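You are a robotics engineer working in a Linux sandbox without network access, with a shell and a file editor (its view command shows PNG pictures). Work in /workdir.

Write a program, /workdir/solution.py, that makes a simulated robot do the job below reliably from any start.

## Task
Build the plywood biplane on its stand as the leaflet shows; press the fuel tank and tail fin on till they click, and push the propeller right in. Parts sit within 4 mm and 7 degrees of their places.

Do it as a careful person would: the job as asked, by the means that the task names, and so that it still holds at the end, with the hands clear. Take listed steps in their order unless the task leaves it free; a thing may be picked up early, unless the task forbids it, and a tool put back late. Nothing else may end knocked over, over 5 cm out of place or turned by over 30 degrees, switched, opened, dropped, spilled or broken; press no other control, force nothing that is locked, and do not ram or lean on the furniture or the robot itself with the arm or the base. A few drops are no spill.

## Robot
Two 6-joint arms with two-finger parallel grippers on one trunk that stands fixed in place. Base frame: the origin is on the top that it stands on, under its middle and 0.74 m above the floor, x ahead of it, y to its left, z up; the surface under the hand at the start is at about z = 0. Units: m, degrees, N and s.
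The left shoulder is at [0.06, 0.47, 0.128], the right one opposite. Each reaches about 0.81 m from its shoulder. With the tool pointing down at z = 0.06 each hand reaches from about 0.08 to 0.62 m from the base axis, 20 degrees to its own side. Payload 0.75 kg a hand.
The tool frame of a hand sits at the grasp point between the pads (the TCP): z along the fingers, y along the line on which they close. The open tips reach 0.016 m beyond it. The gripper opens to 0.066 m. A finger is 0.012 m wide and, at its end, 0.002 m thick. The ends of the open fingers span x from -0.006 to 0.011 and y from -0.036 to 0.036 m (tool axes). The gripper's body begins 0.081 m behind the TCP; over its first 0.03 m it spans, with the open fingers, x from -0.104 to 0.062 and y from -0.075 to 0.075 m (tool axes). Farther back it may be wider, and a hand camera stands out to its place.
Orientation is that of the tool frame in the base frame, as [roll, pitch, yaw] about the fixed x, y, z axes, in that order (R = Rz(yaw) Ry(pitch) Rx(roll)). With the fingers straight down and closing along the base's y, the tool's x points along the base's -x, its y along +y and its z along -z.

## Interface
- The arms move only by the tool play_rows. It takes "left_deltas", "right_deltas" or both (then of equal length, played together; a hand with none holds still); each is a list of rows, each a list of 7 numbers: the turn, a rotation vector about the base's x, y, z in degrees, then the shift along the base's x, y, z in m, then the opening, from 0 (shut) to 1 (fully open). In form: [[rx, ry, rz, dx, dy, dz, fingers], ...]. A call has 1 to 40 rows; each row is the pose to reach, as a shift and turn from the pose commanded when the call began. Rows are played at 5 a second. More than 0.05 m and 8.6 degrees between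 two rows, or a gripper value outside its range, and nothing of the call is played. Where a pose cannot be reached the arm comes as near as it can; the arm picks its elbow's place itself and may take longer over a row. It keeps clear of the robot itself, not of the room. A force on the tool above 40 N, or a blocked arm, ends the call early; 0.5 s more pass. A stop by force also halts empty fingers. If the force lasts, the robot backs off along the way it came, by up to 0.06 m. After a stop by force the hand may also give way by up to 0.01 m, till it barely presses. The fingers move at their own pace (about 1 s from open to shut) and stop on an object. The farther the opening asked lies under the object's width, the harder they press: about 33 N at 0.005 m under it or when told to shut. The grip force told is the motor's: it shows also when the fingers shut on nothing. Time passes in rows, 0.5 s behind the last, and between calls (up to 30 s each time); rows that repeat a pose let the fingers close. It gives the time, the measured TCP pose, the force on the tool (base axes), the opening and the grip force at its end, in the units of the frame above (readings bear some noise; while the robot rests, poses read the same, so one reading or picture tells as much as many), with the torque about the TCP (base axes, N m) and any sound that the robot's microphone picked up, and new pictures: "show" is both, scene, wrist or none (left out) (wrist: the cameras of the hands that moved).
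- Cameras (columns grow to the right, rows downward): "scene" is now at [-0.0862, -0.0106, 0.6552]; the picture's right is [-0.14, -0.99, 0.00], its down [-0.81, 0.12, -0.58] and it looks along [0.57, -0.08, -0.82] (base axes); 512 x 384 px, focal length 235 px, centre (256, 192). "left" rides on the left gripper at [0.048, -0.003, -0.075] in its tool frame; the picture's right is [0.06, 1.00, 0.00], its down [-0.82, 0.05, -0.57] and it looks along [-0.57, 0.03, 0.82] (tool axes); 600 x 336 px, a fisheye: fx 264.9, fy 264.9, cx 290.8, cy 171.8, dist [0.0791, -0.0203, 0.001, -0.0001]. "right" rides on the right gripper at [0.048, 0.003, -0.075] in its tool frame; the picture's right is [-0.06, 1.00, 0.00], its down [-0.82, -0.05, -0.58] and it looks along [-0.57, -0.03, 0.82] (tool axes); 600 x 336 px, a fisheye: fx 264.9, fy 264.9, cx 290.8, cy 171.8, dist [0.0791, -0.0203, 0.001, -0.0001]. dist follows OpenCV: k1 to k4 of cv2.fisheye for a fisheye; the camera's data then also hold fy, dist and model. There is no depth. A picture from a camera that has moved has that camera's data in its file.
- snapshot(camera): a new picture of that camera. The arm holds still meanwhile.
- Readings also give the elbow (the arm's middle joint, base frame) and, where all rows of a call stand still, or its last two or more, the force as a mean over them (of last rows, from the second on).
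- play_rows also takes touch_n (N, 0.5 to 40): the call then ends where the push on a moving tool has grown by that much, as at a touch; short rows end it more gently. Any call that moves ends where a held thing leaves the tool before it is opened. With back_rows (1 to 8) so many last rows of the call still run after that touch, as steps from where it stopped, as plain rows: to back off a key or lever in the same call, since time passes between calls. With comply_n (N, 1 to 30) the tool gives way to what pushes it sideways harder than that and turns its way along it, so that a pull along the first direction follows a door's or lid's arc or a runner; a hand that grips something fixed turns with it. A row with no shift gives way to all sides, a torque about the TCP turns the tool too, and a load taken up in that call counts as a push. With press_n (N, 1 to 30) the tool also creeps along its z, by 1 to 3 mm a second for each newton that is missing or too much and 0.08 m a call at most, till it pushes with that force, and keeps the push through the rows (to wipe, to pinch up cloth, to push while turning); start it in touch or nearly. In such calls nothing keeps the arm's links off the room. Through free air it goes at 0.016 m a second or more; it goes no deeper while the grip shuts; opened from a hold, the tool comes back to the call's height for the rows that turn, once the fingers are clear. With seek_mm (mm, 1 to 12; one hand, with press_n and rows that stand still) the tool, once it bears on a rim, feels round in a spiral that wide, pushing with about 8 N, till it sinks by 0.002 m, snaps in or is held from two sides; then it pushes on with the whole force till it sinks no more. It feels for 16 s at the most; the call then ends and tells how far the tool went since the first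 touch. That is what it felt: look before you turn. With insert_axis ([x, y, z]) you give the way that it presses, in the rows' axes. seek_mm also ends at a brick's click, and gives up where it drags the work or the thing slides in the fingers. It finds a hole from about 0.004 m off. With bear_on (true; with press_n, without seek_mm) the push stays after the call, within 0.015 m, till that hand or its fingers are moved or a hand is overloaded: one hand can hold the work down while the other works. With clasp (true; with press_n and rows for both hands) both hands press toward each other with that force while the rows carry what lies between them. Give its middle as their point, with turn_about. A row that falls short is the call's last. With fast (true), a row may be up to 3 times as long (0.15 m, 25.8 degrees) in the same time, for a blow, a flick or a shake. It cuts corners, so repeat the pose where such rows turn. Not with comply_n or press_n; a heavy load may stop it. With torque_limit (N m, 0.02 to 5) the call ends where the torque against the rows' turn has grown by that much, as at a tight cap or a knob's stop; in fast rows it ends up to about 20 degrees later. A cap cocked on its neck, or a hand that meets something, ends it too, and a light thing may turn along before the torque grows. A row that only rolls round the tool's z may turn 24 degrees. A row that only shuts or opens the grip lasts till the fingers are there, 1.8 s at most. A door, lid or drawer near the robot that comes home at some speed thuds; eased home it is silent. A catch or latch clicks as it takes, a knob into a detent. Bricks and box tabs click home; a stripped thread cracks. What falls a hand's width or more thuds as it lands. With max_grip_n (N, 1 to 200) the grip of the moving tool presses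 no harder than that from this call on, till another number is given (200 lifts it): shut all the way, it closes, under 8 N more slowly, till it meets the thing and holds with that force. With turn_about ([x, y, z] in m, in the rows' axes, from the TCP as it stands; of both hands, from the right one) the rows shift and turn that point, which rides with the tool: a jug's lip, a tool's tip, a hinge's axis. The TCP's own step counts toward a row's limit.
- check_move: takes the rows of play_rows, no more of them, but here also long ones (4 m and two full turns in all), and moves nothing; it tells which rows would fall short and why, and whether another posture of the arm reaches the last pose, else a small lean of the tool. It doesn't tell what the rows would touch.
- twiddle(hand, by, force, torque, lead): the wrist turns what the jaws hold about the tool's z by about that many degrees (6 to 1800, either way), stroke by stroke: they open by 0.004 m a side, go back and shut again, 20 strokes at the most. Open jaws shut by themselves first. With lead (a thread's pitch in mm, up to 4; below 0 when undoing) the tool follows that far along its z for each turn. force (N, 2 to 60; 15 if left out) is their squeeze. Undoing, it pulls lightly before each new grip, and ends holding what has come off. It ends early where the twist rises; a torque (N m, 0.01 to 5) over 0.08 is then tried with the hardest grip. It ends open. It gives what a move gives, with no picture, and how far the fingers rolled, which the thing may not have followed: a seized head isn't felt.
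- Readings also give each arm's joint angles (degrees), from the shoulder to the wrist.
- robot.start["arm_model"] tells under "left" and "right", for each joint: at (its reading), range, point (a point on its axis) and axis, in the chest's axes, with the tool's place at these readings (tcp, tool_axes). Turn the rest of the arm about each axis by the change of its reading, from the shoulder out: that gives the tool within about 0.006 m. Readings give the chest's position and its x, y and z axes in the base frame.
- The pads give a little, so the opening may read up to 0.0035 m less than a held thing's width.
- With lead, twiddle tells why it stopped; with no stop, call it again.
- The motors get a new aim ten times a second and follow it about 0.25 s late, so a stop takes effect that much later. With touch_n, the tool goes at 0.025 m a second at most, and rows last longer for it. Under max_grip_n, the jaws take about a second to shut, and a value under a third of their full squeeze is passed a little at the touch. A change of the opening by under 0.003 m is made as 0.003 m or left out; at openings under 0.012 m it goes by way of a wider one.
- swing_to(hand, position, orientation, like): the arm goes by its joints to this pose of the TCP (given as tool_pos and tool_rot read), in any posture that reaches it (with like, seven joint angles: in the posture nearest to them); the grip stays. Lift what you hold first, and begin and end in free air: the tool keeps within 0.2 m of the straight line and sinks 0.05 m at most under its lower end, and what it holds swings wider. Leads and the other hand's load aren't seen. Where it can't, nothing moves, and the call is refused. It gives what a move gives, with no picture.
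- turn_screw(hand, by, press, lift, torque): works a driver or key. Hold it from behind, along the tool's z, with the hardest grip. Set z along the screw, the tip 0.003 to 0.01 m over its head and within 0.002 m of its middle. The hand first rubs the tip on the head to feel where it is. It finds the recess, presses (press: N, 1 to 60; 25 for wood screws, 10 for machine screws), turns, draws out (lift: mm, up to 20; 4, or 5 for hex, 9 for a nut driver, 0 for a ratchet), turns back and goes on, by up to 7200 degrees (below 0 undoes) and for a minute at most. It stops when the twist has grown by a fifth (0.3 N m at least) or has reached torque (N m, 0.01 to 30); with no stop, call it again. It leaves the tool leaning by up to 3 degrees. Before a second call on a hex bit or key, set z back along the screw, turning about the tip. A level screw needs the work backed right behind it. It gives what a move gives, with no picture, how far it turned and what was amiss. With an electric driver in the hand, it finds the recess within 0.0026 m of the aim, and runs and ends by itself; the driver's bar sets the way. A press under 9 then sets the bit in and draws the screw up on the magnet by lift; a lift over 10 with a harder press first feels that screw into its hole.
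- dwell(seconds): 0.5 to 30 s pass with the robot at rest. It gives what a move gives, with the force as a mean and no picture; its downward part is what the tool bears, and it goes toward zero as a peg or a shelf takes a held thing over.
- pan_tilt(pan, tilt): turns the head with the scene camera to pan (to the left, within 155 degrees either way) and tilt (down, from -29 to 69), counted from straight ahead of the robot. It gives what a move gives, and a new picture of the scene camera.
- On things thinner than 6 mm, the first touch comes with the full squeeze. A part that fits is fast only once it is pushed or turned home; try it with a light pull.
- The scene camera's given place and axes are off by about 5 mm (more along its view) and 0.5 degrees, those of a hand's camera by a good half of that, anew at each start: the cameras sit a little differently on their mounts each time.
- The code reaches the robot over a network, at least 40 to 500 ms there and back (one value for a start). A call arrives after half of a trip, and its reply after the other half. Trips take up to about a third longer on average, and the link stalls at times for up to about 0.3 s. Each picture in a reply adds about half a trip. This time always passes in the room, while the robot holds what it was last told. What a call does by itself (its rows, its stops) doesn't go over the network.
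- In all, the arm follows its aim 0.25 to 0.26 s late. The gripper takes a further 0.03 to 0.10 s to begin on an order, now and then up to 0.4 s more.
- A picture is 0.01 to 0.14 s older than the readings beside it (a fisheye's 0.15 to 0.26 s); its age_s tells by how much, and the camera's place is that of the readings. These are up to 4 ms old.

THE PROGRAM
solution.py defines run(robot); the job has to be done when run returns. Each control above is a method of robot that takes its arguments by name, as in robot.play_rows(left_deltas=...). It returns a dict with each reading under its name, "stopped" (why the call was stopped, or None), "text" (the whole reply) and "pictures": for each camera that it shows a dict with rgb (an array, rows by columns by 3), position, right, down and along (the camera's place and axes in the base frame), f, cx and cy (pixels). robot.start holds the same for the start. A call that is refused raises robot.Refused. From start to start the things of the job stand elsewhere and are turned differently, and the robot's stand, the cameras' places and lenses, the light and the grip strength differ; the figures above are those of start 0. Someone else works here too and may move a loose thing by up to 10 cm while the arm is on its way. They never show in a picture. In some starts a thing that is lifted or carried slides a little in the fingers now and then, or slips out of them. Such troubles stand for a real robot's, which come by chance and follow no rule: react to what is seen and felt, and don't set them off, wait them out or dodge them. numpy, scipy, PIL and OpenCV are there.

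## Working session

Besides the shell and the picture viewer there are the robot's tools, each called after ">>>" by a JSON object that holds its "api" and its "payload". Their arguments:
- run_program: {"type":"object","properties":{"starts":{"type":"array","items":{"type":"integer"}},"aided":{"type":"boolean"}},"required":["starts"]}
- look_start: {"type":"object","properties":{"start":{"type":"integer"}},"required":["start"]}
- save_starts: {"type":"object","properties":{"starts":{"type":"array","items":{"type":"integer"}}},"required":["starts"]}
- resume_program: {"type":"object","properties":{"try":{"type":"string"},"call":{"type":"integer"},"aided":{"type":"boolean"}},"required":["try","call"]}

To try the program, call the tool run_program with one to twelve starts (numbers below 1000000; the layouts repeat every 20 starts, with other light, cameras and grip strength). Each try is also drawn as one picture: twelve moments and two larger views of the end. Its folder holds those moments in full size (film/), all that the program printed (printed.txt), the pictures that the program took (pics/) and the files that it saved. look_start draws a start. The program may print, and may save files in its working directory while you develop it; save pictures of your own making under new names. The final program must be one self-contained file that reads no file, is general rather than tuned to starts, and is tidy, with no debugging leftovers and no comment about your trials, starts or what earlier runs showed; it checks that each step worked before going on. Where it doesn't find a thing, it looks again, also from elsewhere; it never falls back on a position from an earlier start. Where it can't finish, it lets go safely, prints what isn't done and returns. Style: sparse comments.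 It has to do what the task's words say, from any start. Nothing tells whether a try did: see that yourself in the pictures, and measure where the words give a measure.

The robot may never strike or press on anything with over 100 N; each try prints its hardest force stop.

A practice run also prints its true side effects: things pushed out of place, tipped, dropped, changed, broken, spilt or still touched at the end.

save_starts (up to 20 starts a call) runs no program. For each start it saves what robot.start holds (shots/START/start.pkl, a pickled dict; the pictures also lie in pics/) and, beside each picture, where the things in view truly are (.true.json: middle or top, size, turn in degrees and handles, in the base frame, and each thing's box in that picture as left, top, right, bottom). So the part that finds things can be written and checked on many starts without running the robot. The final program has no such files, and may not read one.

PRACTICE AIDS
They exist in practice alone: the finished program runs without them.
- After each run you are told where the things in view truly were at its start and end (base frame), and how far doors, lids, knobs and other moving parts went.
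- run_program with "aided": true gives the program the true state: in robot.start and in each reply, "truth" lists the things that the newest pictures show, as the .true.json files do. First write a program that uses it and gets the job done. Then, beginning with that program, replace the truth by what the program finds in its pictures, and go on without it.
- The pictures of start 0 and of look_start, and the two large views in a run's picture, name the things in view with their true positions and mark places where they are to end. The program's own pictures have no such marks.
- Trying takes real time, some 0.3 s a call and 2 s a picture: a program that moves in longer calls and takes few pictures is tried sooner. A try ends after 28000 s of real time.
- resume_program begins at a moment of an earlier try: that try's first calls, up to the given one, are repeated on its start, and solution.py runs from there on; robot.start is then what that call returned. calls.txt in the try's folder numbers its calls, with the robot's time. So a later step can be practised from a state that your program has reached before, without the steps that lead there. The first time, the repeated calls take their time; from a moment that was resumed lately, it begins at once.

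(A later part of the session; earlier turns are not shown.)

```bash
cd /workdir; cat src/f_rig.py src/g_plan.py
```

```text
from e_arm import *
# ---------------------------------------------------------------- moving

WIDEST, FRONT = .066, .65
SAG = np.array([0, -.145, -.15, 0, 0, 0]) * DEG
FRICTION = np.array([.3, .6, .5, .25, .25, .35]) * DEG
STIFFNESS = np.array([43, 170, 170, 40, 30, 11])
SIGNS = np.array(np.meshgrid(1, *[[1, -1]] * 5)).reshape(6, -1).T
PARKED = np.array([28, -8, 97, 0, 91, 28]) * DEG
POLE = Shape(Hull([(x - .4 * z * .3, y, z) for x, y in disc(52, 8, 0) for z in (0, 600)], 'grey'), step=30 * MM)
FOOT = Shape(Prism('z', 0, 22, [disc(108, 8, 0)], 'dark', 'dark', True), Prism('z', 0, 190, [disc(72, 8, 0)], 'dark', 'dark', True), step=30 * MM)
FEET = [(FOOT, pose(p=s * [1, 1, 0])) for s in SHOULDER.values()]
FIXTURES = FEET + [(POLE, pose())]


def limbs(side, q):
    """Centres of balls, 45 mm in radius, along the arm."""
    T, points, _ = chain(side, q)
    u = np.linspace(0, 1, 7)[:, None]
    return np.vstack([points[1] + (points[2] - points[1]) * u[3:], points[2] + (points[3] - points[2]) * u[1:], points[3] + T[:3, 2] * .05])


def reachable(q, slack=0.):
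    return bool((q > LOWEST - slack).all() and (q < HIGHEST + slack).all())


class Rig:
    def __init__(self, robot):
        self.robot, self.world, self.wall = robot, World(), .545
        self.arms = [Arm(self.world, side, robot.start) for side in ('left', 'right')]
        self.stated = Camera.stated(robot.start['pictures']['scene'])
        self.head = Camera(self.world, 'head', self.stated, spread(5, .5))
        for arm in self.arms:
            arm.command, arm.opening, arm.trim = None, arm.width, np.zeros(6)

    def other(self, arm):
        return self.arms[arm is self.arms[0]]

    def call(self, control, **arguments):
        reply = getattr(self.robot, control)(**arguments)
        for arm in self.arms:
            if arm.side + '_tool_pos' in reply:
                arm.read(reply)
        return reply

    def look(self, arm, *focus):
        picture = Picture(self.call('snapshot', camera=arm.side)['pictures'][arm.side], arm.camera)
        self.world.observe(picture, focus)
        arm.looks += arm.seen
        return picture

    def look_round(self, pan, tilt):
        data = self.call('pan_tilt', pan=pan, tilt=tilt)['pictures']['scene']
        self.head.T, self.stated = Camera.stated(data) @ inv(self.stated) @ self.head.T, Camera.stated(data)
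        self.head.loosen(spread(1.5, .2))
        picture = Picture(data, self.head)
        self.world.observe(picture)
        return picture

    def aim(self, arm, q):
        """The joint angles to command so that the arm truly comes to rest at q."""
        load = gravity_torques(arm.side, q)
        return q - arm.error[:6] - arm.error[6:12] * load - arm.error[12:] + SAG * load + arm.trim

    def anchor(self, arm):
        """Gives the arm a known command where it stands."""
        T = fk(arm.side, self.aim(arm, arm.q + arm.bias))
        self.call('swing_to', hand=arm.side, position=T[:3, 3].tolist(),
                  orientation=Rotation.from_matrix(T[:3, :3]).as_euler('xyz', degrees=True).tolist())
        arm.command = T

    def play(self, arm, poses, **options):
        """Commands these poses in turn. Returns the last reply; its 'stopped' tells why it ended early."""
        rows, last = [], arm.command
        for T in poses:
            d = between(last, T)
            n = int(max(norm(d[:3]) / .048, norm(d[3:]) / (8.3 * DEG))) + 1
            rows += [nudged(last, d * (k + 1) / n) for k in range(n)]
            last = T
        for k in range(0, len(rows), 40):
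            deltas = [[*(d[3:] / DEG), *d[:3], arm.opening / WIDEST] for d in (between(arm.command, T) for T in rows[k:k + 40])]
            reply = self.call('play_rows', **{arm.side + '_deltas': np.array(deltas).tolist()}, show='none', **options)
            arm.command = rows[k:k + 40][-1]
            if reply['stopped']:
                arm.command = arm.tool
                break
            if any('out of reach' in key for key in reply):
                self.anchor(arm)
                reply['stopped'] = 'out of reach'
                break
        return reply

    def fingers(self, arm, opening):
        arm.opening = min(opening, WIDEST)
        if arm.command is None:
            self.anchor(arm)
        for _ in range(3 * (abs(arm.width - arm.opening) > 1.5 * MM)):
            width = arm.width
            self.play(arm, [arm.command] * 3)
            if abs(arm.width - arm.opening) < 1.5 * MM or abs(arm.width - width) < .3 * MM:
                break

    def commands(self, arm, poses, point=PAD, pushes=None, tail=6):
        """Commands that lead the tool through true poses, with a point of it pushing with the given forces.

        Moving joints are led by their friction, and the others are shaken by as much so that they don't stick.
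        """
        last, rows, n = arm.q + arm.bias, [], len(poses) + tail
        for k in range(n):
            i = min(k, len(poses) - 1)
            q = ik(arm.side, poses[i])
            T, points, axes = chain(arm.side, q)
            J = np.cross(axes, apply(T, point) - points)
            if k == 0:
                signs = SIGNS[norm((SIGNS * FRICTION) @ J, axis=1).argmin()]
            moving, last = np.clip((q - last) / (.5 * FRICTION), -1, 1), q
            shake = 1.2 * signs * (-1) ** (k // 2) * min(1, (n - 1 - k) / max(tail / 2, 1))
            strain = 0 if pushes is None else J @ pushes[i] / STIFFNESS
            rows.append(fk(arm.side, self.aim(arm, q) + strain + FRICTION * (.7 * moving + (1 - abs(moving)) * shake)))
        return rows

    def follow(self, arm, poses, point=PAD, pushes=None, tail=6):
        reply = self.play(arm, self.commands(arm, poses, point, pushes, tail))
        if reply['stopped']:
            raise Trouble('the %s arm was stopped: %s' % (arm.side, reply['stopped']))

    def glide(self, arm, T, speed=.025, tail=2):
        start, d = arm.pose(), between(arm.pose(), T)
        n = int(max(norm(d[:3]), norm(d[3:]) * .1) / speed * 5) + 1
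        self.follow(arm, [nudged(start, d * (k + 1) / n) for k in range(n)], tail=tail)

    def settle(self, arm, T, tolerance, point=PAD, tries=3):
        """Comes to rest with a point of the tool within the tolerance, if it can."""
        for _ in range(tries):
            self.glide(arm, T, tail=10)
            arm.trim = np.clip(arm.trim + .2 * (ik(arm.side, T) - arm.q - arm.bias), -.4 * DEG, .4 * DEG)
            if norm(apply(arm.pose(), point) - apply(T, point)) < tolerance:
                break

    def room(self, arm, q, obstacles, limit, width=None, load=None, partner=None):
        """The least gap, up to the limit, between an arm with its load and all else."""
        T, balls = fk(arm.side, q), limbs(arm.side, q)
        own = hand(T, arm.width if width is None else width) + ([(load[0], T @ load[1])] if load else [])
        corners = np.vstack([apply(B, s.corners) for s, B in own])
        far = np.maximum(corners.max(0), balls.max(0) + .045)
        limit = min(limit, corners[:, 2].min(), balls[:, 2].min() - .045, 4 * (self.wall - far[1]), FRONT - far[0])
        if partner is not None:
            its = limbs(self.other(arm).side, partner)
            limit = min(limit, norm(balls[:, None] - its, axis=2).min() - .09, norm(corners[:, None] - its, axis=2).min() - .045)
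        for shape, B in obstacles:
            if shape.hi[2] > .1 or shape is PALM:
                limit = min(limit, shape.nearest(apply(inv(B), balls), limit + .045) - .045)
        return gap(own, obstacles + FIXTURES, limit)

    def route(self, arm, goal):
        """Joint angles from here to the goal that keep clear of everything."""
        other = self.other(arm)
        obstacles, load = self.world.bodies(arm, arm.held), arm.held and (arm.held.shape, arm.held.T)
        start = arm.q + arm.bias

        def room(q, limit):
            return self.room(arm, q, obstacles, limit, load=load, partner=other.q)

        def steps(a, b):
            d = between(fk(arm.side, a), fk(arm.side, b))
            n = int(max(norm(d[:3]) / .02, abs(b - a).max() / (4 * DEG))) + 1
            return [a + (b - a) * (k + 1) / n for k in range(n)]

        ends = [(fk(arm.side, q), room(q, .02)) for q in (start, goal)]

        def free(path, margin):
            for k in np.random.default_rng(0).permutation(len(path)):
                T = fk(arm.side, path[k])
                need = min(margin, *(g - 2 * MM + 6 * margin * max(norm(between(E, T) * [1, 1, 1, .1, .1, .1]) - .025, 0) for E, g in ends))
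                if room(path[k], need + MM) < need:
                    return False
            return True

        def away(q, up, back):
            moved = ik(arm.side, shifted(fk(arm.side, q) @ pose(p=-back * Z), up * Z))
            return moved if reachable(moved) and abs(moved - q).max() < 50 * DEG else q - np.array([0, 2.2, -.7, 0, 0, 0]) * (up + back)

        rng = np.random.default_rng(1)
        steps_off = [(0, 0), (.03, 0), (0, .04), (.07, 0), (.04, .06), (.12, 0), (.08, .1), (.19, 0)]
        plans = [[away(start, *a), away(goal, *b)] for a, b in sorted(((a, b) for a in steps_off for b in steps_off), key=np.sum)]
        for _ in range(80):
            via = np.clip((start + goal) / 2 + rng.normal(size=6) * [.3, .3, .4, .3, .4, .7] - [0, .3, 0, 0, 0, 0], LOWEST, HIGHEST)
            plans.append([away(start, *rng.uniform(0, .08, 2)), via, away(goal, *rng.uniform(0, .08, 2))])
        for margin in (.025, .012, .004):
            for vias in plans:
                nodes = [start, *vias, goal]
                path = [q for a, b in zip(nodes, nodes[1:]) for q in steps(a, b)]
                if all(reachable(q, 8 * DEG) for q in vias) and free(path, margin):
                    return path
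        raise Trouble('no free way for the %s arm' % arm.side)

    def travel(self, arm, T):
        if arm.command is None:
            self.anchor(arm)
        path = self.route(arm, ik(arm.side, T))
        rows = path[:3] + path[3:-4:2] + path[3:][-4:] + path[-1:] * 2
        stopped = self.play(arm, [fk(arm.side, self.aim(arm, q)) for q in rows])['stopped']
        if stopped:
            raise Trouble('the %s arm was stopped: %s' % (arm.side, stopped))

    def park(self, arm):
        q = PARKED * (1 if arm.side == 'right' else [-1, 1, 1, 1, 1, -1])
        if abs(arm.q + arm.bias - q).max() > 6 * DEG:
            self.travel(arm, fk(arm.side, q))
from f_rig import *
# ---------------------------------------------------------------- grips

class Part:
    """Where a part goes on the stand, on what, and how; and where it can be gripped.

    Its mouth is the middle of the joint's leading face, of the given size; it slides on by its depth.
    A site is (axis along which the fingers close, width, middle, cost of fitting the part with that grip).
    """

    def __init__(self, place, on, depth, mouth, size, male, sites, alike=(pose(),), axes=np.eye(3)):
        self.place, self.depth, self.size = pose(p=np.array(place) * MM), depth * MM, np.array(size) * MM
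        self.mouth, self.on, self.male, self.sites, self.alike = pose(axes, np.array(mouth) * MM), on, male, sites, alike
        self.out = axes[:, 2]


def wing_sites(chord):
    return [(Y, chord, (x, 0, z), abs(x) / 20 + z / 5 - .5) for x in (0, -25, 25, -55, 55) for z in (2.5, 5.3)]


BOTH_WAYS = pose(), pose(rz(np.pi))
PARTS = {
    'undercarriage': Part((0, -26, 8), 'stand', 12, (0, 0, 0), (24, 6), True,
                          [(X, 6, (0, 0, 60), 0), (Y, 20, (0, 0, 60), .5), (X, 30, (0, 0, 49), .3), (Y, 36, (0, 0, 49), .3),
                           (Y, 6, (0, 0, 20), 1), (Y, 6, (23, 0, 30), 2), (Y, 6, (-23, 0, 30), 2)], BOTH_WAYS),
    'lower wing': Part((0, -26, 60), 'undercarriage', 19, (0, 0, 0), (6, 19), False, wing_sites(42), BOTH_WAYS),
    'fuselage': Part((0, 2.9, 66), 'undercarriage', 13, (0, -28.9, 0), (6, 19), False,
                     [(X, 18.5, (0, y, z), abs(y + 25) / 25) for y, z in ((-62, 22), (-29, 24), (-10, 22), (10, 17), (35, 20))] + [(X, 6, (0, -28.9, 46), .7)]),
    'strut': Part((78, -26, 60), 'lower wing', 6, (0, 0, 0), (6, 25), True,
                  [(X, 6, (0, 0, 54), .5), (Y, 36, (0, 0, 52), .3), (X, 6, (0, 0, 32), 0), (Y, 36, (0, 0, 12), .3), (X, 6, (0, 0, 10), 3)],
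                  [A @ B for A in BOTH_WAYS for B in (pose(), pose(ry(np.pi), (0, 0, 64 * MM)))]),
    'upper wing': Part((0, -26, 118), 'fuselage', 18, (0, 0, 0), (6, 19), False, wing_sites(48), BOTH_WAYS),
    'tank': Part((0, -26, 124), 'fuselage', 12, (0, 0, 0), (6, 19), False,
                 [(X, 20, (0, y, z), abs(y) / 9) for y in (0, -9, 9) for z in (4.3, 8.5)] + [(Y, 36, (0, 0, z), .3) for z in (4.3, 8.5)]
                 + [(Z, 12.8, (0, y, 6.4), 9) for y in (-12, 12)], [A @ B for A in BOTH_WAYS for B in (pose(), pose(ry(np.pi), (0, 0, 12.8 * MM)))]),
    'tailplane': Part((0, 71, 91.7), 'fuselage', 18, (0, 0, 0), (6, 15), False, [(Y, 34, (0, 0, 5.3), 0)] + [(Z, 6, (x, 9, 3), 3) for x in (-28, 28)]),
    'fin': Part((0, 72.2, 97.7), 'fuselage', 12, (0, -1.2, 0), (6, 15), False,
                [(X, 6, (0, 2, 21.5), 0), (Y, 28, (0, -1.2, 8.5), .3), (X, 16, (0, -1.2, 8.5), .3), (X, 6, (0, 7, 33), 1)]),
    'propeller': Part((0, -75, 75), 'fuselage', 22, (0, 17, 10), (5, 5), True,
                      [(Y, 6, (x, -8.5, 10), abs(x) / 12 - 1.5) for x in (-19, 19, -32, 32)] + [(Z, 16, (x, -8.5, 10), 1) for x in (-22, 22)]
                      + [(axis, 15, (0, -12.5, 10), 1) for axis in (Z,)],
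                      (pose(), pose(ry(np.pi), (0, 0, 20 * MM))), rx(np.pi / 2)),
}


class Grip:
    """A pose of the tool in a part's frame."""

    def __init__(self, T, width, cost):
        self.T, self.width, self.cost = T, width, cost
        self.opening = min(width + 16 * MM, WIDEST)


def backed(T, distance):
    return T @ pose(p=-distance * Z)


@functools.cache
def grips(name):
    found = []
    for axis, width, middle, cost in PARTS[name].sites:
        for angle in np.arange(-165, 181, 15):
            approach = turn(axis * angle * DEG) @ (X if axis is Z else -Z)
            for side in (axis, -axis):
                R = np.c_[np.cross(side, approach), side, approach]
                grip = Grip(pose(R, np.array(middle) * MM - R @ PAD), width * MM, cost)
                hands = hand(grip.T, grip.width + 5 * MM) + hand(backed(grip.T, 12 * MM), grip.opening)[:2]
                if gap(hands, [(SHAPES[name], pose())], 2 * MM) >= 1.5 * MM:
                    found.append(grip)
    return found


def awkwardness(q):
    a = q / DEG
    return (max(55 - a[2], 0) / 25) ** 2 + (max(a[2] - 140, 0) / 20) ** 2 + (a[3] / 130) ** 2 + (max(35 - a[4], a[4] - 105, 0) / 18) ** 2 + (a[5] / 160) ** 4


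def strain(arm, poses):
    """How awkward these poses are, one after the other; infinite if the arm can't take them."""
    qs = np.array([ik(arm.side, T) for T in poses])
    if not reachable(qs) or np.ptp(qs, axis=0).max() > 60 * DEG:
        return np.inf
    return max(awkwardness(q) for q in qs)


def tilted(part, corner, amount):
    """The part's pose, in its own frame, with one corner of the joint leading."""
    angles = np.where(part.size < 10 * MM, 10, 6) * corner * amount * DEG * (.7 if part is PARTS['upper wing'] else 1)
    pivot = part.mouth @ pose(p=np.r_[corner * part.size / 2, 0])
    return pivot @ pose(turn([-angles[1], angles[0], 0])) @ inv(pivot)


CORNERS = np.array([(1, 1), (-1, -1), (1, -1), (-1, 1)])


class Planner:
    """Chooses arms and grips that take a part from where it is to its place."""

    def __init__(self, rig, thing, goal):
        self.rig, self.thing, self.goal, self.part = rig, thing, goal, PARTS[thing.name]
        self.obstacles, self.slack = rig.world.bodies(thing, *rig.arms), 2.5 * MM * (thing.parent in rig.arms)

    def cramp(self, arm, poses, width, least):
        room = .008
        for T in poses:
            room = self.rig.room(arm, ik(arm.side, T), self.obstacles, room, width)
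            if room < least - self.slack:
                return np.inf
        return (1 - room / .008) ** 2 * 2

    def picking(self, arm, grip):
        T = self.thing.pose() @ grip.T
        cost = strain(arm, [T, backed(T, .05), shifted(T, .04 * Z)]) * .6 + (1 + T[2, 2]) * 1.5
        if cost == np.inf or T[2, 2] > .05:
            return np.inf
        return cost + self.cramp(arm, [T, backed(T, .02), backed(T, .05)], grip.opening, 1.2 * MM)

    def corners(self, arm, grip, goal):
        entry = goal @ pose(p=self.part.out * self.part.depth)
        found = []
        for corner in CORNERS:
            T = entry @ tilted(self.part, corner, 1) @ grip.T
            cost = strain(arm, [T, goal @ grip.T, shifted(T, goal[:3, :3] @ self.part.out * .02)])
            if cost < np.inf:
                found.append((cost + self.cramp(arm, [T], grip.width, 2 * MM), corner))
        return sorted((f for f in found if f[0] < np.inf), key=lambda f: f[0])

    def seating(self, arm, grip, alike):
        """The cost of fitting the part with this grip, turned as one of its likes."""
        T = self.goal @ alike @ grip.T
        if T[2, 2] > .05 or strain(arm, [T, backed(T, .04)]) == np.inf:
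            return np.inf
        middle = apply(alike @ grip.T, PAD) - self.part.mouth[:3, 3]
        cost = grip.cost + (1 + T[2, 2]) * 3 + 2 * (alike[2, 2] < 0 and self.thing.name == 'strut')
        cost += self.cramp(arm, [T], grip.width + 5 * MM, .5 * MM)
        cost += cost < np.inf and self.cramp(arm, [backed(T, .015), backed(T, .04)], grip.width + 10 * MM, 2 * MM)
        corners = self.corners(arm, Grip(alike @ grip.T, grip.width, 0), self.goal) if cost < np.inf else []
        return cost + corners[0][0] + .2 * (4 - len(corners)) if corners else np.inf

    def best_seating(self, arm, grip):
        return min(((self.seating(arm, grip, alike), alike) for alike in self.part.alike), key=lambda s: s[0])

    @staticmethod
    def apart(first, second):
        """Whether two hands can hold the part together, and come and go."""
        a, b = first.T, second.T
        if a[:3, 2] @ b[:3, 2] > .5:
            return False
        holding = hand(a, first.width), hand(b, second.width)
        moving = [hand(g.T, g.width + .012) + hand(backed(g.T, .02), g.width + .012) for g in (first, second)]
        return all(gap(x, y, .006) >= .005 for x, y in ((moving[0], holding[1]), (moving[1], holding[0])))

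    def meeting(self, giver, first, second):
        """A pose of the part at which one hand can pass it to the other."""
        taker, rng = self.rig.other(giver), np.random.default_rng(0)
        across = unit(first.T[:3, 2] - second.T[:3, 2]) * (1 if giver.side == 'right' else -1)
        base = turn(unit(np.cross(across, Y)) * np.arccos(np.clip(across @ Y, -1, 1)))
        middle, options = (first.T[:3, 3] + second.T[:3, 3]) / 2, []
        for _ in range(500):
            R = turn(rng.normal(size=3) * .35) @ ry(rng.uniform(-np.pi, np.pi)) @ base
            spot = rng.uniform([.12, -.25, .07], [.42, .25, .26])
            H = pose(R, spot - R @ middle)
            cost = strain(giver, [H @ first.T, backed(H @ first.T, .04)])
            cost += cost < np.inf and strain(taker, [H @ second.T, backed(H @ second.T, .05)])
            if cost < np.inf:
                options.append((cost * .5 + spot[2] * 6 + 1.5 * np.exp(-(norm(spot[:2] - self.goal[:2, 3]) / .13) ** 2), H))
        for cost, H in sorted(options, key=lambda o: o[0])[:60]:
            qs = [ik(giver.side, H @ first.T), ik(taker.side, H @ second.T)]
            if all(self.rig.room(arm, ik(arm.side, T), self.obstacles, .021, WIDEST, load, q) > .02 for arm, T, load, q in (
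                    (giver, H @ first.T, (self.thing.shape, inv(first.T)), None), (giver, backed(H @ first.T, .05), None, qs[1]),
                    (taker, H @ second.T, None, None), (taker, backed(H @ second.T, .05), None, qs[0]))):
                return cost, H
        return np.inf, None

    def plan(self, avoid=()):
        """A list of (arm, grip, where the part is when that grip is taken)."""
        holder = self.thing.parent if self.thing.parent in self.rig.arms else None
        options = [(arm, grip) for arm in self.rig.arms for grip in grips(self.thing.name)]
        if holder:
            starts = [(0, holder, Grip(inv(self.thing.T), holder.grip.width, holder.grip.cost))]
        else:
            starts = [(self.picking(arm, grip) + avoid.count((arm, grip)), arm, grip) for arm, grip in options]
        starts = sorted((s for s in starts if s[0] < np.inf), key=lambda s: s[0])
        plans = [(cost + self.best_seating(arm, grip)[0], [(arm, grip, None)]) for cost, arm, grip in starts]
        best = min(plans, key=lambda p: p[0], default=(np.inf, None))
        if best[0] > 7 and starts:
            ends = sorted(((self.best_seating(arm, grip)[0], arm, grip) for arm, grip in options), key=lambda e: e[0])
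            ends = [e for e in ends if e[0] < np.inf]
            pairs = sorted(((a[0] + b[0] + 3, a, b) for a in starts for b in ends if a[1] is not b[1]), key=lambda p: p[0])
            tried = 0
            for cost, (_, giver, first), (_, taker, second) in pairs[:1500]:
                if cost + 1.5 > best[0] or tried > 25:
                    break
                if self.apart(first, second):
                    tried += 1
                    extra, H = self.meeting(giver, first, second)
                    if cost + extra < best[0]:
                        best = cost + extra, [(giver, first, None), (taker, second, H)]
            if best[0] == np.inf:
                best = self.there_and_back(starts, ends)
        if best[0] == np.inf:
            raise Trouble('no way to bring the %s to its place' % self.thing.name)
        self.cost = best[0]
        return best[1]

    def there_and_back(self, starts, ends):
        tried = 0
        for _, arm, first in starts[:8]:
            for second in sorted(grips(self.thing.name), key=lambda g: g.T[:3, 2] @ first.T[:3, 2]):
                if tried < 40 and self.apart(first, second):
                    for _, _, third in itertools.islice((e for e in ends[:80] if e[1] is arm and self.apart(second, e[2])), 2):
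                        tried += 1
                        there, back = self.meeting(arm, first, second), self.meeting(self.rig.other(arm), second, third)
                        if there[0] + back[0] < np.inf:
                            return 20, [(arm, first, None), (self.rig.other(arm), second, there[1]), (arm, third, back[1])]
        return np.inf, None
```

```bash
cd /workdir; cat src/h_find.py
```

```text
from g_plan import *
# ---------------------------------------------------------------- finding things

STEPS = ['undercarriage', 'lower wing', 'fuselage', 'strut', 'strut', 'upper wing', 'tank', 'tailplane', 'fin', 'propeller']
HEAD_POSES = [(0, 55), (12, 62), (-25, 50), (25, 50)]
SIGHT = unit(np.array([-.36, 0, .93]))
ANY_WAY = [unit(np.array(v, float)) for v in itertools.product((-1, 0, 1), repeat=3) if any(v)]


def holder(name, x, y, z, yaw=0):
    return name, pose(rz(yaw * DEG), np.array([x, y, z]) * MM)


HOLDERS = {'wing board': [holder('upper wing', 0, 68, 25), holder('lower wing', 0, -5, 25), holder('tailplane', -72, -76, 25)],
           'fuselage board': [holder('strut', 16.5, -46, 4), holder('strut', 54.5, -46, 4), holder('propeller', 90.5, -30, 33, 90),
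                              holder('fuselage', -15.4, 52, 16, -90), holder('undercarriage', -66, -48, 4)]}


def upright(up):
    return rx(np.pi) if up @ Z < -.99 else turn(unit(np.cross(up, Z)) * np.arccos(up @ Z))


@functools.cache
def rests(name):
    """The ways up, in its own axes, in which a part can lie on a level top."""
    shape = SHAPES[name]
    points = np.random.default_rng(0).uniform(shape.lo, shape.hi, (4000, 3))
    middle = points[np.min([piece.distance(points) for piece in shape.pieces], 0) < 0].mean(0)
    hull, found = ConvexHull(shape.corners), []
    normals, heights = hull.equations[:, :3], -hull.equations @ np.r_[middle, 1]
    for k in np.argsort(heights):
        rise = heights - heights[k] * (normals @ normals[k])
        if rise.min() > -1e-5 and (rise > .012 * MM)[normals @ normals[k] < .9999].all() and all(-normals[k] @ up < .9 for up in found):
            found.append(-normals[k])
    return found


def laden(name, T):
    return [(SHAPES[name], T)] + [(SHAPES[n], T @ B) for n, B in HOLDERS.get(name, [])[:3]]


class Search:
    """Where a picture differs from what is known, and how a missing thing would explain that."""

    def __init__(self, picture, world):
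        self.picture, self.world = picture, world
        self.cost = np.minimum(picture.table[Picture.index(picture.image)], 7).astype(np.float32)
        self.update()

    def update(self):
        self.view, self.known = self.picture.camera.pose(), self.world.bodies() + FEET
        (w, h), eye = self.picture.size, self.view[:3, 3]
        uv = np.stack(np.meshgrid(np.arange(1., w + 1, 3), np.arange(1., h + 1, 3)), -1)
        rays = self.picture.rays(uv).reshape(-1, 3) @ self.view[:3, :3].T
        far, body, _, material, _ = cast(self.known, eye, rays)
        self.ground = (eye + rays * far[:, None]).reshape(*uv.shape[:2], 3)
        valid = ((self.ground[..., :2] > self.world.mat[0]) & (self.ground[..., :2] < self.world.mat[1])).all(-1) & self.picture.within(uv, 0)
        low = np.array([s.hi[2] < .1 and s not in (*FINGERS, PALM) for s, _ in self.known] + [True])[body]
        valid &= (norm(self.ground, axis=-1) > .06) & (low & (far < (1.2 if self.picture.lens is None else .42))).reshape(valid.shape)

        def full(mask):
            return np.kron(mask.reshape(valid.shape).astype(np.uint8), np.ones((3, 3), np.uint8))[:h, :w]

        usual = np.full((h, w), 7, np.float32)
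        for m in np.unique(material):
            usual = np.where(cv2.dilate(full(material == m), np.ones((5, 5))), np.minimum(usual, self.cost[..., m]), usual)
        self.evidence = usual[..., None] - self.cost - .7
        # On a grey board a white thing shows by its edges alone.
        light, size = np.log(self.picture.image.mean(2) + 8), 5 if self.picture.lens is None else 15
        board = cv2.erode(full(material == GREY), np.ones((5 + size // 3,) * 2))
        busy = (abs(cv2.GaussianBlur(light, (0, 0), .8) - cv2.GaussianBlur(light, (0, 0), 1.8)) > .014) * board
        busy = cv2.morphologyEx(busy, cv2.MORPH_CLOSE, cv2.getStructuringElement(cv2.MORPH_ELLIPSE, (size, size)))
        bright = light > cv2.GaussianBlur(light * board, (0, 0), 3 * size) / (cv2.GaussianBlur(board * 1., (0, 0), 3 * size) + 1e-6) + .13
        self.evidence[..., WHITE] = np.where(board, cv2.erode(busy, np.ones((2, 2))) * (2.7 + 3 * bright) - 1, self.evidence[..., WHITE])
        self.evidence *= full(valid)[..., None]

    def blobs(self, shape):
        main = [m for m in shape.materials if MATERIALS[m] not in ('dark', 'edge')]
        worth = (self.evidence[..., shape.materials].max(-1) > 1.5).astype(np.uint8)
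        count, labels, boxes, middles = cv2.connectedComponentsWithStats(cv2.morphologyEx(worth, cv2.MORPH_CLOSE, np.ones((3, 3))))
        strength = np.maximum(self.evidence[..., main].max(-1).ravel() - 1.5, 0)
        total, mass = np.bincount(labels.ravel(), strength > 0, count), np.bincount(labels.ravel(), strength, count)
        found = []
        for k in np.argsort(-mass[1:])[:12] + 1:
            u, v = middles[k].astype(int) // 3
            point = self.ground[v, u]
            share = total[k] * (norm(point - self.view[:3, 3]) / self.picture.f) ** 2 / shape.area
            if share > .03 and point[0] < .55 and point[2] < .15:
                found.append((abs(np.log(share / .5)) - np.log(mass[k] / total[k]), point, boxes[k, :4]))
        return [f[1:] for f in sorted(found, key=lambda f: f[0])[:4]]

    def guesses(self, name, point, box, ups):
        """Slides the thing's silhouettes over one blob."""
        shape, eye, half = SHAPES[name], self.view[:3, 3], 14 if name in PARTS else 22
        ahead = unit(point - eye)
        right = unit(np.cross(ahead, self.view[:3, 1]))
        axes = np.array([right, np.cross(ahead, right), ahead])
        pitch = shape.radius / half / (norm(point - eye) - .02)
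        reach = half + int(min(max(box[2:]) / 2 / self.picture.f / pitch, 50)) + 3

        def fan(n):
            d = np.stack([*np.meshgrid(*[np.arange(-n, n + 1) * pitch] * 2), np.ones((2 * n + 1,) * 2)], -1) @ axes
            return d / norm(d, axis=-1, keepdims=True)

        wide, narrow = fan(reach), fan(half).reshape(-1, 3)
        uv = self.picture.project(wide @ self.view[:3, :3]).astype(np.float32)
        blur = max(pitch * self.picture.f * .4, .3)
        maps = {m: cv2.remap(cv2.GaussianBlur(self.evidence[..., m], (0, 0), blur), uv[..., 0], uv[..., 1], cv2.INTER_LINEAR)
                for s, _ in laden(name, pose()) for m in s.materials}
        found = []
        for up in ups:
            for yaw in np.arange(0, 360, 20 if shape.radius < .04 else 10):
                R = rz(yaw * DEG) @ upright(up)
                height = shape.mid @ R[2] + (point[2] - (shape.corners @ R[2]).min() if name in PARTS else 0)

                def placed(d):
                    return pose(R, eye + d * (height - eye[2]) / min(d[2], -.05) - R @ shape.mid)

                _, body, _, material, _ = cast(laden(name, placed(ahead)), eye, narrow, floor=False)
                material = np.where(body >= 0, material, -1).reshape(2 * half + 1, -1)
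                score = sum(cv2.matchTemplate(maps[m], (material == m).astype(np.float32), cv2.TM_CCORR) for m in maps)
                v, u = np.unravel_index(score.argmax(), score.shape)
                found.append((score[v, u] * (pitch * self.picture.f) ** 2, placed(wide[v + half, u + half])))
        return found

    def agreement(self, name, T, rays=3000):
        """The evidence under the thing's silhouette, in all and on average, and how much of it is in view."""
        own = laden(name, T)
        uv = self.picture.project(apply(inv(self.view) @ T, SHAPES[name].skin))
        lo, hi = np.maximum(uv.min(0), 0), np.minimum(uv.max(0), self.picture.size - 1)
        step = max(1, np.sqrt(np.prod(np.maximum(hi - lo, 0)) / rays))
        grid = np.stack(np.meshgrid(np.arange(lo[0], hi[0], step), np.arange(lo[1], hi[1], step)), -1).reshape(-1, 2).round()
        _, body, _, material, _ = cast(own + self.known, self.view[:3, 3], self.picture.rays(grid) @ self.view[:3, :3].T)
        mine = (body >= 0) & (body < len(own))
        u, v = grid[mine].astype(int).T
        evidence = self.evidence[v, u, material[mine]].sum()
        return evidence * step ** 2, evidence / max(len(u), 1), self.picture.within(uv, 0).mean()

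    def candidates(self, name, ups, hunches=()):
        shape, tried, results = SHAPES[name], [], []
        guesses = [g for point, box in self.blobs(shape) for g in self.guesses(name, point, box, ups)]
        guesses = sorted(guesses + [(self.agreement(name, T, 500)[0] * 1.3, T) for T in hunches], key=lambda g: -g[0])
        for score, T in guesses[:150]:
            corners = np.vstack([apply(B, s.corners) for s, B in laden(name, T)])
            if score <= max(.4 * guesses[0][0], 0) or len(tried) >= (10 if max([0] + [r[0] for r in results]) > .8 else 30):
                break
            if any(norm(corners[::2, None] - other, axis=2).min(1).max() < min(.3 * shape.radius, .025) for other in tried):
                continue
            tried.append(corners)
            free = np.array([1, 1, 1] if name in PARTS else [.02, .02, 1])
            for k in (1, .4):
                centre = apply(T, shape.mid)
                cov = spread(free[::-1].clip(None, 1)[[0, 0, 2]] * shape.radius * 70 * k, free * min(.3 / shape.radius + 2, 13) * k)
                ray = unit(centre - self.view[:3, 3])
                cov[:3, :3] += np.outer(ray, ray) * (.012 * k * free[0]) ** 2
                fit = Fit(self.picture, laden(name, T), self.known, centre, cov)
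                T = nudged(pose(p=centre), fit.motion) @ pose(p=-centre) @ T
                if fit.support < .25:
                    break
            results.append((fit.support, *self.agreement(name, T), T, fit))
        return results


class Finder:
    """Keeps track of the things of the job."""

    def __init__(self, rig):
        self.rig, self.world = rig, rig.world
        self.furniture = {name: self.missing(name) for name in ('stand', 'wing board', 'fuselage board', 'leaflet')}
        self.parts = [self.missing(name) for name in STEPS]

    def missing(self, name):
        thing = Thing(self.world, name, pose(), spread(1, 1))
        thing.found = False
        return thing

    def identify(self, thing, search, ups, hunches=(), least=.55):
        """Takes the best fitting of the search's candidates for the thing, if one is good enough."""
        found = [c for c in search.candidates(thing.name, ups, hunches)
                 if c[0] > least and c[2] > .3 and c[3] > .6 and -.015 < apply(c[4], thing.shape.corners)[:, 2].min() < .15]
        if not found:
            return False
        *_, T, fit = max(found, key=lambda c: c[0] ** 2 * c[1])
        thing.reset(T, spread(30, 20) if thing in self.parts else spread(np.array([30, 30, .1]), np.array([.1, .1, 10])))
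        thing.found = thing.seen = True
        G = self.world.relation(thing, search.picture.camera, thing.centre())
        self.world.constrain(G, np.zeros(6), np.linalg.inv(fit.information / 4 + np.linalg.inv(spread(15, 10))))
        search.update()
        return True

    def fill(self, board):
        """Supposes that the parts which are still missing are in the board's holders."""
        supposed = []
        for name, T in HOLDERS.get(board.name, []):
            thing = next((p for p in self.parts if p.name == name and not p.found), None)
            if thing and gap([(thing.shape, board.pose() @ T)], [b for p in self.parts for b in p.bodies()], MM) >= MM:
                thing.reset(T, spread(np.array([1, 1, .4]), np.array([.5, .5, .8])), board)
                thing.found = True
                supposed.append(thing)
        return supposed

    def find_furniture(self, picture):
        lost = [t for t in self.furniture.values() if not t.seen and (t.name != 'leaflet' or not t.found)]
        before = [(t.found, t.T) for t in lost]
        for thing in lost:
            thing.found = False
        search = Search(picture, self.world) if lost else None
        for thing, (found, T) in zip(lost, before):
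            if thing.name == 'leaflet':
                self.identify(thing, search, [], [pose(rz(a * DEG), (x, y, 0)) for x in np.arange(.47, .67, .03)
                                                  for y in np.arange(-.24, .25, .04) for a in (-105, -90, -75)])
            elif self.identify(thing, search, [Z], [T] * found):
                if not found and self.fill(thing):
                    search.update()
            else:
                thing.found = found

    def measure_mat(self, picture):
        """The wall on the left stands no nearer than the mat's edge."""
        search = Search(picture, self.world)
        mat = cv2.morphologyEx((search.cost[1::3, 1::3, MAT] < 3).astype(np.uint8), cv2.MORPH_OPEN, np.ones((2, 2)))
        ground = search.ground[:mat.shape[0], :mat.shape[1]][mat > 0]
        ground = ground[(ground[:, 0] > .15) & (ground[:, 0] < .6) & (abs(ground[:, 1]) < .9) & (ground[:, 2] < MM)]
        if len(ground) > 300:
            right, left = np.percentile(ground[:, 1], [.5, 99.5])
            self.rig.wall, self.world.mat[:, 1] = max(self.rig.wall, left - .01), (min(right + .01, -.5), max(left - .02, .5))

    def survey(self):
        rig = self.rig
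        for arm in rig.arms:
            self.world.observe(Picture(rig.robot.start['pictures'][arm.side], arm.camera))
        self.find_furniture(Picture(rig.robot.start['pictures']['scene'], rig.head))
        for pan, tilt in HEAD_POSES:
            self.clear_view()
            picture = rig.look_round(pan, tilt)
            self.find_furniture(picture)
            self.measure_mat(picture)
            if all(t.found for t in self.furniture.values()):
                break
        for name in ('fuselage board', 'wing board', 'stand'):
            board = self.furniture[name]
            if not board.found:
                raise Trouble('the %s is not to be seen' % name)
            held = [p for p in self.parts if p.parent is board]
            self.inspect(board, *held, distance=.25)
            for part in held:
                part.found = part.seen
        for part in self.parts:
            if not part.found:
                self.search(part)

    def clear_view(self):
        for arm in self.rig.arms:
            self.rig.park(arm)

    def viewpoint(self, points, distance, arms, visited, thing=None):
        """An arm, and a pose from which its camera has a good view of the points."""
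        rig, options, centre = self.rig, [], points.mean(0)
        for arm in arms:
            eye = arm.camera.T[:3, 3]
            for yaw, lean in itertools.product(range(0, 360, 15), (0, 15, 30, 45)):
                R = rz(yaw * DEG) @ DOWN @ ry(-lean * DEG)
                T = pose(R, centre - R @ (eye + SIGHT * distance))
                cost = strain(arm, [T]) * .7 + abs(lean - 15) / 40 + norm(ik(arm.side, T) - arm.q) * .3
                options.append((cost + sum(3 * np.exp(-(norm(apply(T, eye) - v) / distance * 1.5) ** 2) for v in visited), arm, T))
        best, others = (np.inf, None, None), self.world.bodies(thing, *rig.arms)
        for cost, arm, T in sorted(options, key=lambda o: o[0]):
            if cost >= best[0]:
                break
            eye = apply(T, arm.camera.T[:3, 3])
            far = norm(points - eye, axis=1)
            cost += 4 * (cast(others, eye, (points - eye) / far[:, None])[0] < far - 3 * MM).mean()
            if cost < best[0] and rig.room(arm, ik(arm.side, T), others + (thing.bodies() if thing else []), .021, WIDEST) > .02:
                best = cost, arm, T
        if best[1] is None:
            raise Trouble('no place to look from')
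        return best[1:]

    def go_and_see(self, points, distance, visited, thing=None):
        rig = self.rig
        arm, T = self.viewpoint(points, distance, [a for a in rig.arms if not a.held], visited, thing)
        rig.park(rig.other(arm))
        rig.travel(arm, T)
        rig.fingers(arm, WIDEST)
        visited.append(arm.camera.pose()[:3, 3])
        return arm

    def inspect(self, thing, *others, distance=.17, visited=None):
        """Looks closely at a thing where it is thought to be."""
        arm = self.go_and_see(apply(thing.pose(), thing.shape.skin[::5]), distance, [] if visited is None else visited, thing)
        return self.rig.look(arm, thing, *others)

    def rest(self, thing):
        """A loose part touches what is under it."""
        points = apply(thing.pose(), thing.shape.corners)
        under = [b for t in self.furniture.values() for b in t.bodies()]
        height = np.min([points[:, 2]] + [s.pieces[0].distance(apply(inv(T), points)) for s, T in under], 0)
        if abs(height.min()) < 8 * MM:
            G = about(-points[height.argmin()])[2:3] @ thing.jacobian()
            self.world.constrain(G, -height.min(keepdims=True), np.eye(1) * (.7 * MM) ** 2)
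            up = max((thing.pose()[:3, :3] @ up for up in rests(thing.name)), key=lambda up: up[2])
            if up[2] > np.cos(10 * DEG) and gap(thing.bodies(), self.world.bodies(thing), 3 * MM) > 2 * MM:
                self.world.constrain(thing.jacobian()[3:5], np.cross(up, Z)[:2], np.eye(2) * (.7 * DEG) ** 2)

    def recognise(self, thing, picture, visited):
        """Searches a close picture for a part, and confirms it from another side."""
        search = Search(picture, self.world)
        if not (self.identify(thing, search, rests(thing.name), least=.7) or self.identify(thing, search, ANY_WAY, least=.5)):
            return False
        self.rest(thing)
        for _ in range(3):
            picture = self.inspect(thing, distance=.11 + thing.shape.radius, visited=visited)
            if thing.seen and thing.fit.support > .65:
                self.rest(thing)
                return True
            thing.found = False
            if not self.identify(thing, Search(picture, self.world), rests(thing.name) + ANY_WAY, [thing.pose()], .5):
                break
        thing.found = False
        return False

    def search(self, thing):
        """Finds a part: where the head sees something of its colour, or else by going over the table."""
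        last, visited = thing.centre() if thing.T[:3, 3].any() else self.furniture['wing board'].centre(), []
        thing.found = False
        for pan, tilt in HEAD_POSES[:2]:
            self.clear_view()
            picture = self.rig.look_round(pan, tilt)
            self.find_furniture(picture)
            for point, _ in Search(picture, self.world).blobs(thing.shape)[:3]:
                if self.search_at(thing, point, visited):
                    return
        for point in sorted(np.array(list(itertools.product((.12, .27, .42), np.arange(-.52, .5, .165), [0]))), key=lambda p: norm(p - last)):
            if self.search_at(thing, point, visited):
                return
        raise Trouble('the %s is not to be found' % thing.name)

    def search_at(self, thing, point, visited):
        try:
            arm = self.go_and_see(np.array([point + .01 * Z]), .21, visited)
            return self.recognise(thing, self.rig.look(arm), visited)
        except Trouble:
            thing.found = False
            return False
```

```bash
cd /workdir; cat src/i_job.py; cat tmp/devjob.py
```

```text
from h_find import *
# ---------------------------------------------------------------- the job

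class Fitting:
    """Joins a held part to its bearer: one corner of the joint goes in first and feels for the walls.

    A stage is the corner's place (x, y and height in mm from the joint's entry), the tilt and the push (N).
    """

    def __init__(self, job, arm, thing, corner):
        self.job, self.rig, self.arm, self.thing, self.part, self.corner = job, job.rig, arm, thing, PARTS[thing.name], corner
        self.axes, self.tip = self.part.mouth[:3, :3], apply(self.part.mouth, np.r_[corner * self.part.size / 2, 0])
        self.inward, self.stage = corner * (1 if self.part.male else -1), None

    def tool(self, stage):
        shift = self.axes @ (stage[:3] * MM + self.part.depth * Z)
        return self.job.goal(self.thing) @ pose(p=shift) @ tilted(self.part, self.corner, stage[3]) @ inv(self.thing.T)

    def place(self):
        return ((apply(inv(self.job.goal(self.thing)) @ self.thing.pose(), self.tip) - self.tip) @ self.axes - self.part.depth * Z) / MM

    def go(self, place, tilt, push=(0, 0, 0), rows=8, tail=4):
        stage = np.r_[place, tilt, push]
        stages = np.linspace(self.stage, stage, rows + 1)[1:]
        pushes = stages[:, 4:] @ (self.job.goal(self.thing)[:3, :3] @ self.axes).T
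        self.rig.follow(self.arm, [self.tool(s) for s in stages], apply(self.thing.T, self.tip), pushes, tail)
        self.stage = stage

    def look(self, touched=True):
        self.job.watch(self.arm, self.thing, touched)
        return self.place()

    def hover(self):
        rig, arm, aside = self.rig, self.arm, -2.6 * self.inward
        self.stage = np.r_[aside, 14, 1, 0, 0, 0]
        if norm(self.place()) > 30:
            rig.travel(arm, self.tool(self.stage + [0, 0, 8, 0, 0, 0, 0]))
            self.look(False)
        rig.glide(arm, self.tool(self.stage), tail=4)
        self.look(False)
        self.stage[2] = 4
        for _ in range(3):
            rig.settle(arm, self.tool(self.stage), MM, apply(self.thing.T, self.tip), 1)
            if abs(self.look(False)[:2] - aside).max() < 1.3:
                break

    def enter(self):
        self.hover()
        self.go(np.r_[self.stage[:2], -.5], 1, -2 * Z)
        beyond = np.full(2, .6)
        for rows in (12, 6, 6, 6):
            self.go(np.r_[beyond * self.inward, -1], 1, np.r_[.2 * self.inward, -2], rows)
            place = self.look()
            short = -place[:2] * self.inward
            if place[2] < -3.2 or short.min() < -2:
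                break
            beyond += np.clip(short + .8, 0, 2)
        return place[2] < -2.3

    def slide(self):
        depth = self.part.depth / MM
        x, y, z = self.place()
        self.stage[:3] = x, y, z
        self.go([x / 2, y / 2, z - .5], 0, np.r_[.1 * self.inward, -2], rows=10)
        for force in (2.5, 4, 6):
            self.stage[2] = self.look()[2]
            if self.stage[2] < 1 - depth or self.stage[2] > -1:
                break
            self.go([0, 0, -depth], 0, -force * Z, rows=6 + int(depth + self.stage[2]), tail=6)
        else:
            self.look()
        return depth + self.place()[2]


class Job(Finder):
    def __init__(self, robot):
        super().__init__(Rig(robot))
        self.stand, self.done = self.furniture['stand'], []
        self.stand.place = pose()
        for thing in self.parts:
            thing.place = PARTS[thing.name].place.copy()
        self.parts[4].place[0, 3] *= -1

    def bearer(self, thing):
        return next(t for t in [self.stand] + self.parts if t.name == PARTS[thing.name].on)

    def goal(self, thing):
        bearer = self.bearer(thing)
        return bearer.pose() @ inv(bearer.place) @ thing.place

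    def shaken(self):
        self.stand.loosen(spread(np.array([1, 1, .01]), np.array([.02, .02, .5])))
        for thing in self.done:
            thing.loosen(spread(.1, .25))

    def watch(self, arm, thing, touched=False):
        """Looks at a part in the hand, or about to be, and at the model."""
        if touched:
            self.shaken()
        if thing is arm.held:
            if arm.width < arm.grip.width - 4.5 * MM:
                raise Trouble('the %s has slipped out' % thing.name)
            thing.loosen(spread(.3, .6) if touched else spread(.1, .2), arm.pose() @ pose(p=PAD))
        self.rig.look(arm, thing, self.stand)
        if not thing.seen:
            raise Trouble('the %s is not where it should be' % thing.name)

    def take(self, arm, thing, grip):
        rig = self.rig

        def target(back=0.):
            return backed(thing.pose() @ grip.T, back)

        rig.fingers(arm, grip.opening)
        rig.travel(arm, target(.05))
        self.watch(arm, thing)
        rig.glide(arm, target(.024), tail=4)
        self.watch(arm, thing)
        rig.settle(arm, target(), 1.2 * MM, tries=2)
        rig.fingers(arm, 0)
        if abs(arm.width + 1.5 * MM - grip.width) > 3.5 * MM:
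            raise Trouble('the fingers did not close on the %s' % thing.name)
        thing.attach(arm)
        thing.loosen(*thing.doubt())
        thing.loosen(spread(1.5, 2), arm.pose() @ pose(p=PAD))
        arm.held, arm.grip = thing, grip
        self.world.constrain(about(-apply(target(), PAD))[:3].T.dot(arm.pose()[:3, 1])[None] @ (thing.jacobian() - arm.jacobian()),
                             -apply(thing.T @ grip.T, PAD)[1:2], np.eye(1) * (.4 * MM) ** 2)

    def release(self, arm):
        rig = self.rig
        rig.glide(arm, arm.pose(), tail=6)
        arm.held = None
        rig.fingers(arm, arm.width + 13 * MM)
        rig.glide(arm, backed(arm.pose(), .04))

    def fetch(self, thing):
        """Gets a part into the hand that can fit it."""
        rig = self.rig
        for _ in range(5):
            plan = Planner(rig, thing, self.goal(thing)).plan()
            arm, grip, _ = plan[0]
            if arm.held is not thing:
                rig.park(rig.other(arm))
                self.take(arm, thing, grip)
                rig.glide(arm, shifted(arm.pose(), .04 * Z))
            elif len(plan) == 1:
                return arm
            else:
                giver, (arm, grip, meeting) = arm, plan[1]
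                rig.travel(giver, meeting @ inv(thing.T))
                self.watch(giver, thing)
                self.take(arm, thing, grip)
                self.release(giver)
                rig.park(giver)
            self.watch(arm, thing)
        raise Trouble('no grip to fit the %s with' % thing.name)

    def seat(self, arm, thing):
        planner = Planner(self.rig, thing, self.goal(thing))
        alike = planner.best_seating(arm, Grip(inv(thing.T), arm.grip.width, 0))[1]
        thing.attach(arm, inv(alike))
        corners = planner.corners(arm, Grip(inv(thing.T), arm.grip.width, 0), self.goal(thing))
        for _, corner in (corners * 6)[:6]:
            fitting = Fitting(self, arm, thing, corner)
            if fitting.enter() and fitting.slide() < 2:
                return
            fitting.go([0, 0, 10], 0, rows=10 - int(fitting.place()[2]) // 2)
        raise Trouble('the %s does not go on' % thing.name)

    def fit(self, thing):
        self.inspect(thing)
        if not thing.seen:
            self.search(thing)
        arm = self.fetch(thing)
        self.seat(arm, thing)
        thing.attach(self.stand)
        thing.loosen(spread(.5, 1))
        self.done.append(thing)
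        self.release(arm)
        self.watch(arm, thing, True)
import sys,os,traceback,time,pickle; sys.path[:0]=['/workdir/src','/workdir/tmp']
from dev import *
import i_job
from i_job import *
from rec import *
LOG=open('log.txt','w',buffering=1); os.makedirs('ov',exist_ok=True)
ST={'n0':0,'rec':None,'cpu':0}
def say(*a):
    r=ST['rec']; print('%d'%(ST['n0']+r.n),'%.0f'%getattr(r,'last',r.start).get('t',0),*a,file=LOG)
def wrap(cls,name,after=None,before=None):
    f=getattr(cls,name)
    def g(*a,**k):
        if before: before(*a,**k)
        r=f(*a,**k)
        if after: after(r,*a,**k)
        return r
    setattr(cls,name,g)
def overlay(pic,rig,focus):
    t=time.process_time(); n=ST['n0']+ST['rec'].n
    im=draw(pic,rig.world,1.5,things=[t for t in rig.world.things if t.fit is not None or t in focus])
    cv2.putText(im,str(n),(200,20),0,.6,(0,255,255),2); cv2.imwrite('ov/%d.jpg'%n,im); ST['cpu']+=time.process_time()-t
    say('  look',' '.join('%s%s:%.2f/%d'%('*'*(t in focus),t.name[:5],t.fit.support,t.fit.count) for t in rig.world.things if t.fit is not None and (t.fit.count or t in focus)))
wrap(Rig,'look',lambda r,rig,arm,*focus:overlay(r,rig,focus))
wrap(Rig,'look_round',lambda r,rig,*a:overlay(r,rig,()))
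def called(r,rig,control,**k):
    e=extra(r) if control!='snapshot' else ''
    if r.get('stopped') or 'ound' in e or 'reach' in e or 'click' in e: say('  !!',control,e[:300])
wrap(Rig,'call',called)
wrap(Finder,'identify',lambda r,s,t,*a,**k:say(' identify',t.name,r,(t.centre()*1e3).round(0),t.pose()[2,:3].round(2)))
wrap(Planner,'plan',lambda r,s,*a:say(' plan',s.thing.name,'%.1f'%s.cost,[(a.side,round(g.width*1e3),(apply(g.T,PAD)*1e3).round().tolist(),g.T[:3,2].round(1).tolist()) for a,g,_ in r]))
wrap(Job,'take',lambda r,s,arm,t,g:say(' took',t.name,'w %.1f'%(arm.width*1e3),(between(g.T,inv(t.T))*[1e3,1e3,1e3,57,57,57]).round(1)))
def fl(r,s,*a):
    M=inv(s.job.goal(s.thing)@tilted(s.part,s.corner,s.stage[3]))@s.thing.pose()
    say('   stage',s.stage.round(1),'read',s.read.round(1),'seen',r.round(1),'rot',(rotvec(M[:3,:3])/DEG).round(1),'S',(s.job.stand.pose()[:2,3]*1e3).round(1))
wrap(Fitting,'look',fl,lambda s,*a:setattr(s,'read',s.place()))
def err(job,t): 
    M=inv(job.stand.pose()@t.place)@t.pose(); return np.r_[(apply(M,t.shape.mid)-t.shape.mid)*1e3,rotvec(M[:3,:3])/DEG].round(1)
def save(job,tag):
    rob=job.rig.robot; job.rig.robot=None; n=ST['n0']+ST['rec'].n
    pickle.dump((n,job),open('state_%s.pkl'%tag,'wb')); job.rig.robot=rob; say('saved',tag,'call',ST['rec'].n)
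def begin(robot,state=None):
    ST['rec']=robot=Rec(robot)
    if state is None: return Job(robot)
    ST['n0'],job=pickle.load(open('/workdir/runs/'+state,'rb')); job.rig.robot=robot
    for t in job.world.things: t.shape=SHAPES.get(t.name)
    return job
def resumed(robot,run,k,n,step=None):
    """State k of a run, replayed up to its call n; then the real robot takes over."""
    R=Replay(run); job=begin(R,'%s/state_%s.pkl'%(run,k)); R.n=ST['n0']; R.C=R.C[:n+1]; F={}
    wrap(Fitting,'__init__',lambda r,s,*a:F.update(f=s))
    cmd={}
    wrap(Rig,'play',lambda r,rig,arm,*a,**k:cmd.update({arm:arm.command}))
    try: (step or (lambda j:j.fit(j.parts[k])))(job)
    except End: pass
    ST['n0']=n; ST['rec']=job.rig.robot=Rec(robot); return job,F.get('f')
def side_view(rig,b,point,azs,dists=(.16,.19,.22),elevs=(10,20,30)):
    obst=rig.world.bodies(b); C=[]
    for az,roll,up,elev,dist in itertools.product(azs,(0,180),(-15,0,15),elevs,dists):
        d=rz(az*DEG)@ry(elev*DEG)@X; d2=rz(az*DEG)@ry((elev+up)*DEG)@X; right=unit(np.cross(d2,Z)); R=np.c_[right,np.cross(d2,right),d2]@rz(roll*DEG)
        Tt=pose(R,point-d*dist)@inv(b.camera.T); q=ik(b.side,Tt)
        if reachable(q) and rig.room(b,q,obst,.03,partner=rig.other(b).q)>.014: C.append((.2*abs(q[3])+.2*abs(q[5])+abs(up)*.01+elev*.03+dist*20,(az,elev,dist),Tt))
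    c=min(C,key=lambda c:c[0]); rig.travel(b,c[2]); return c[1]
```

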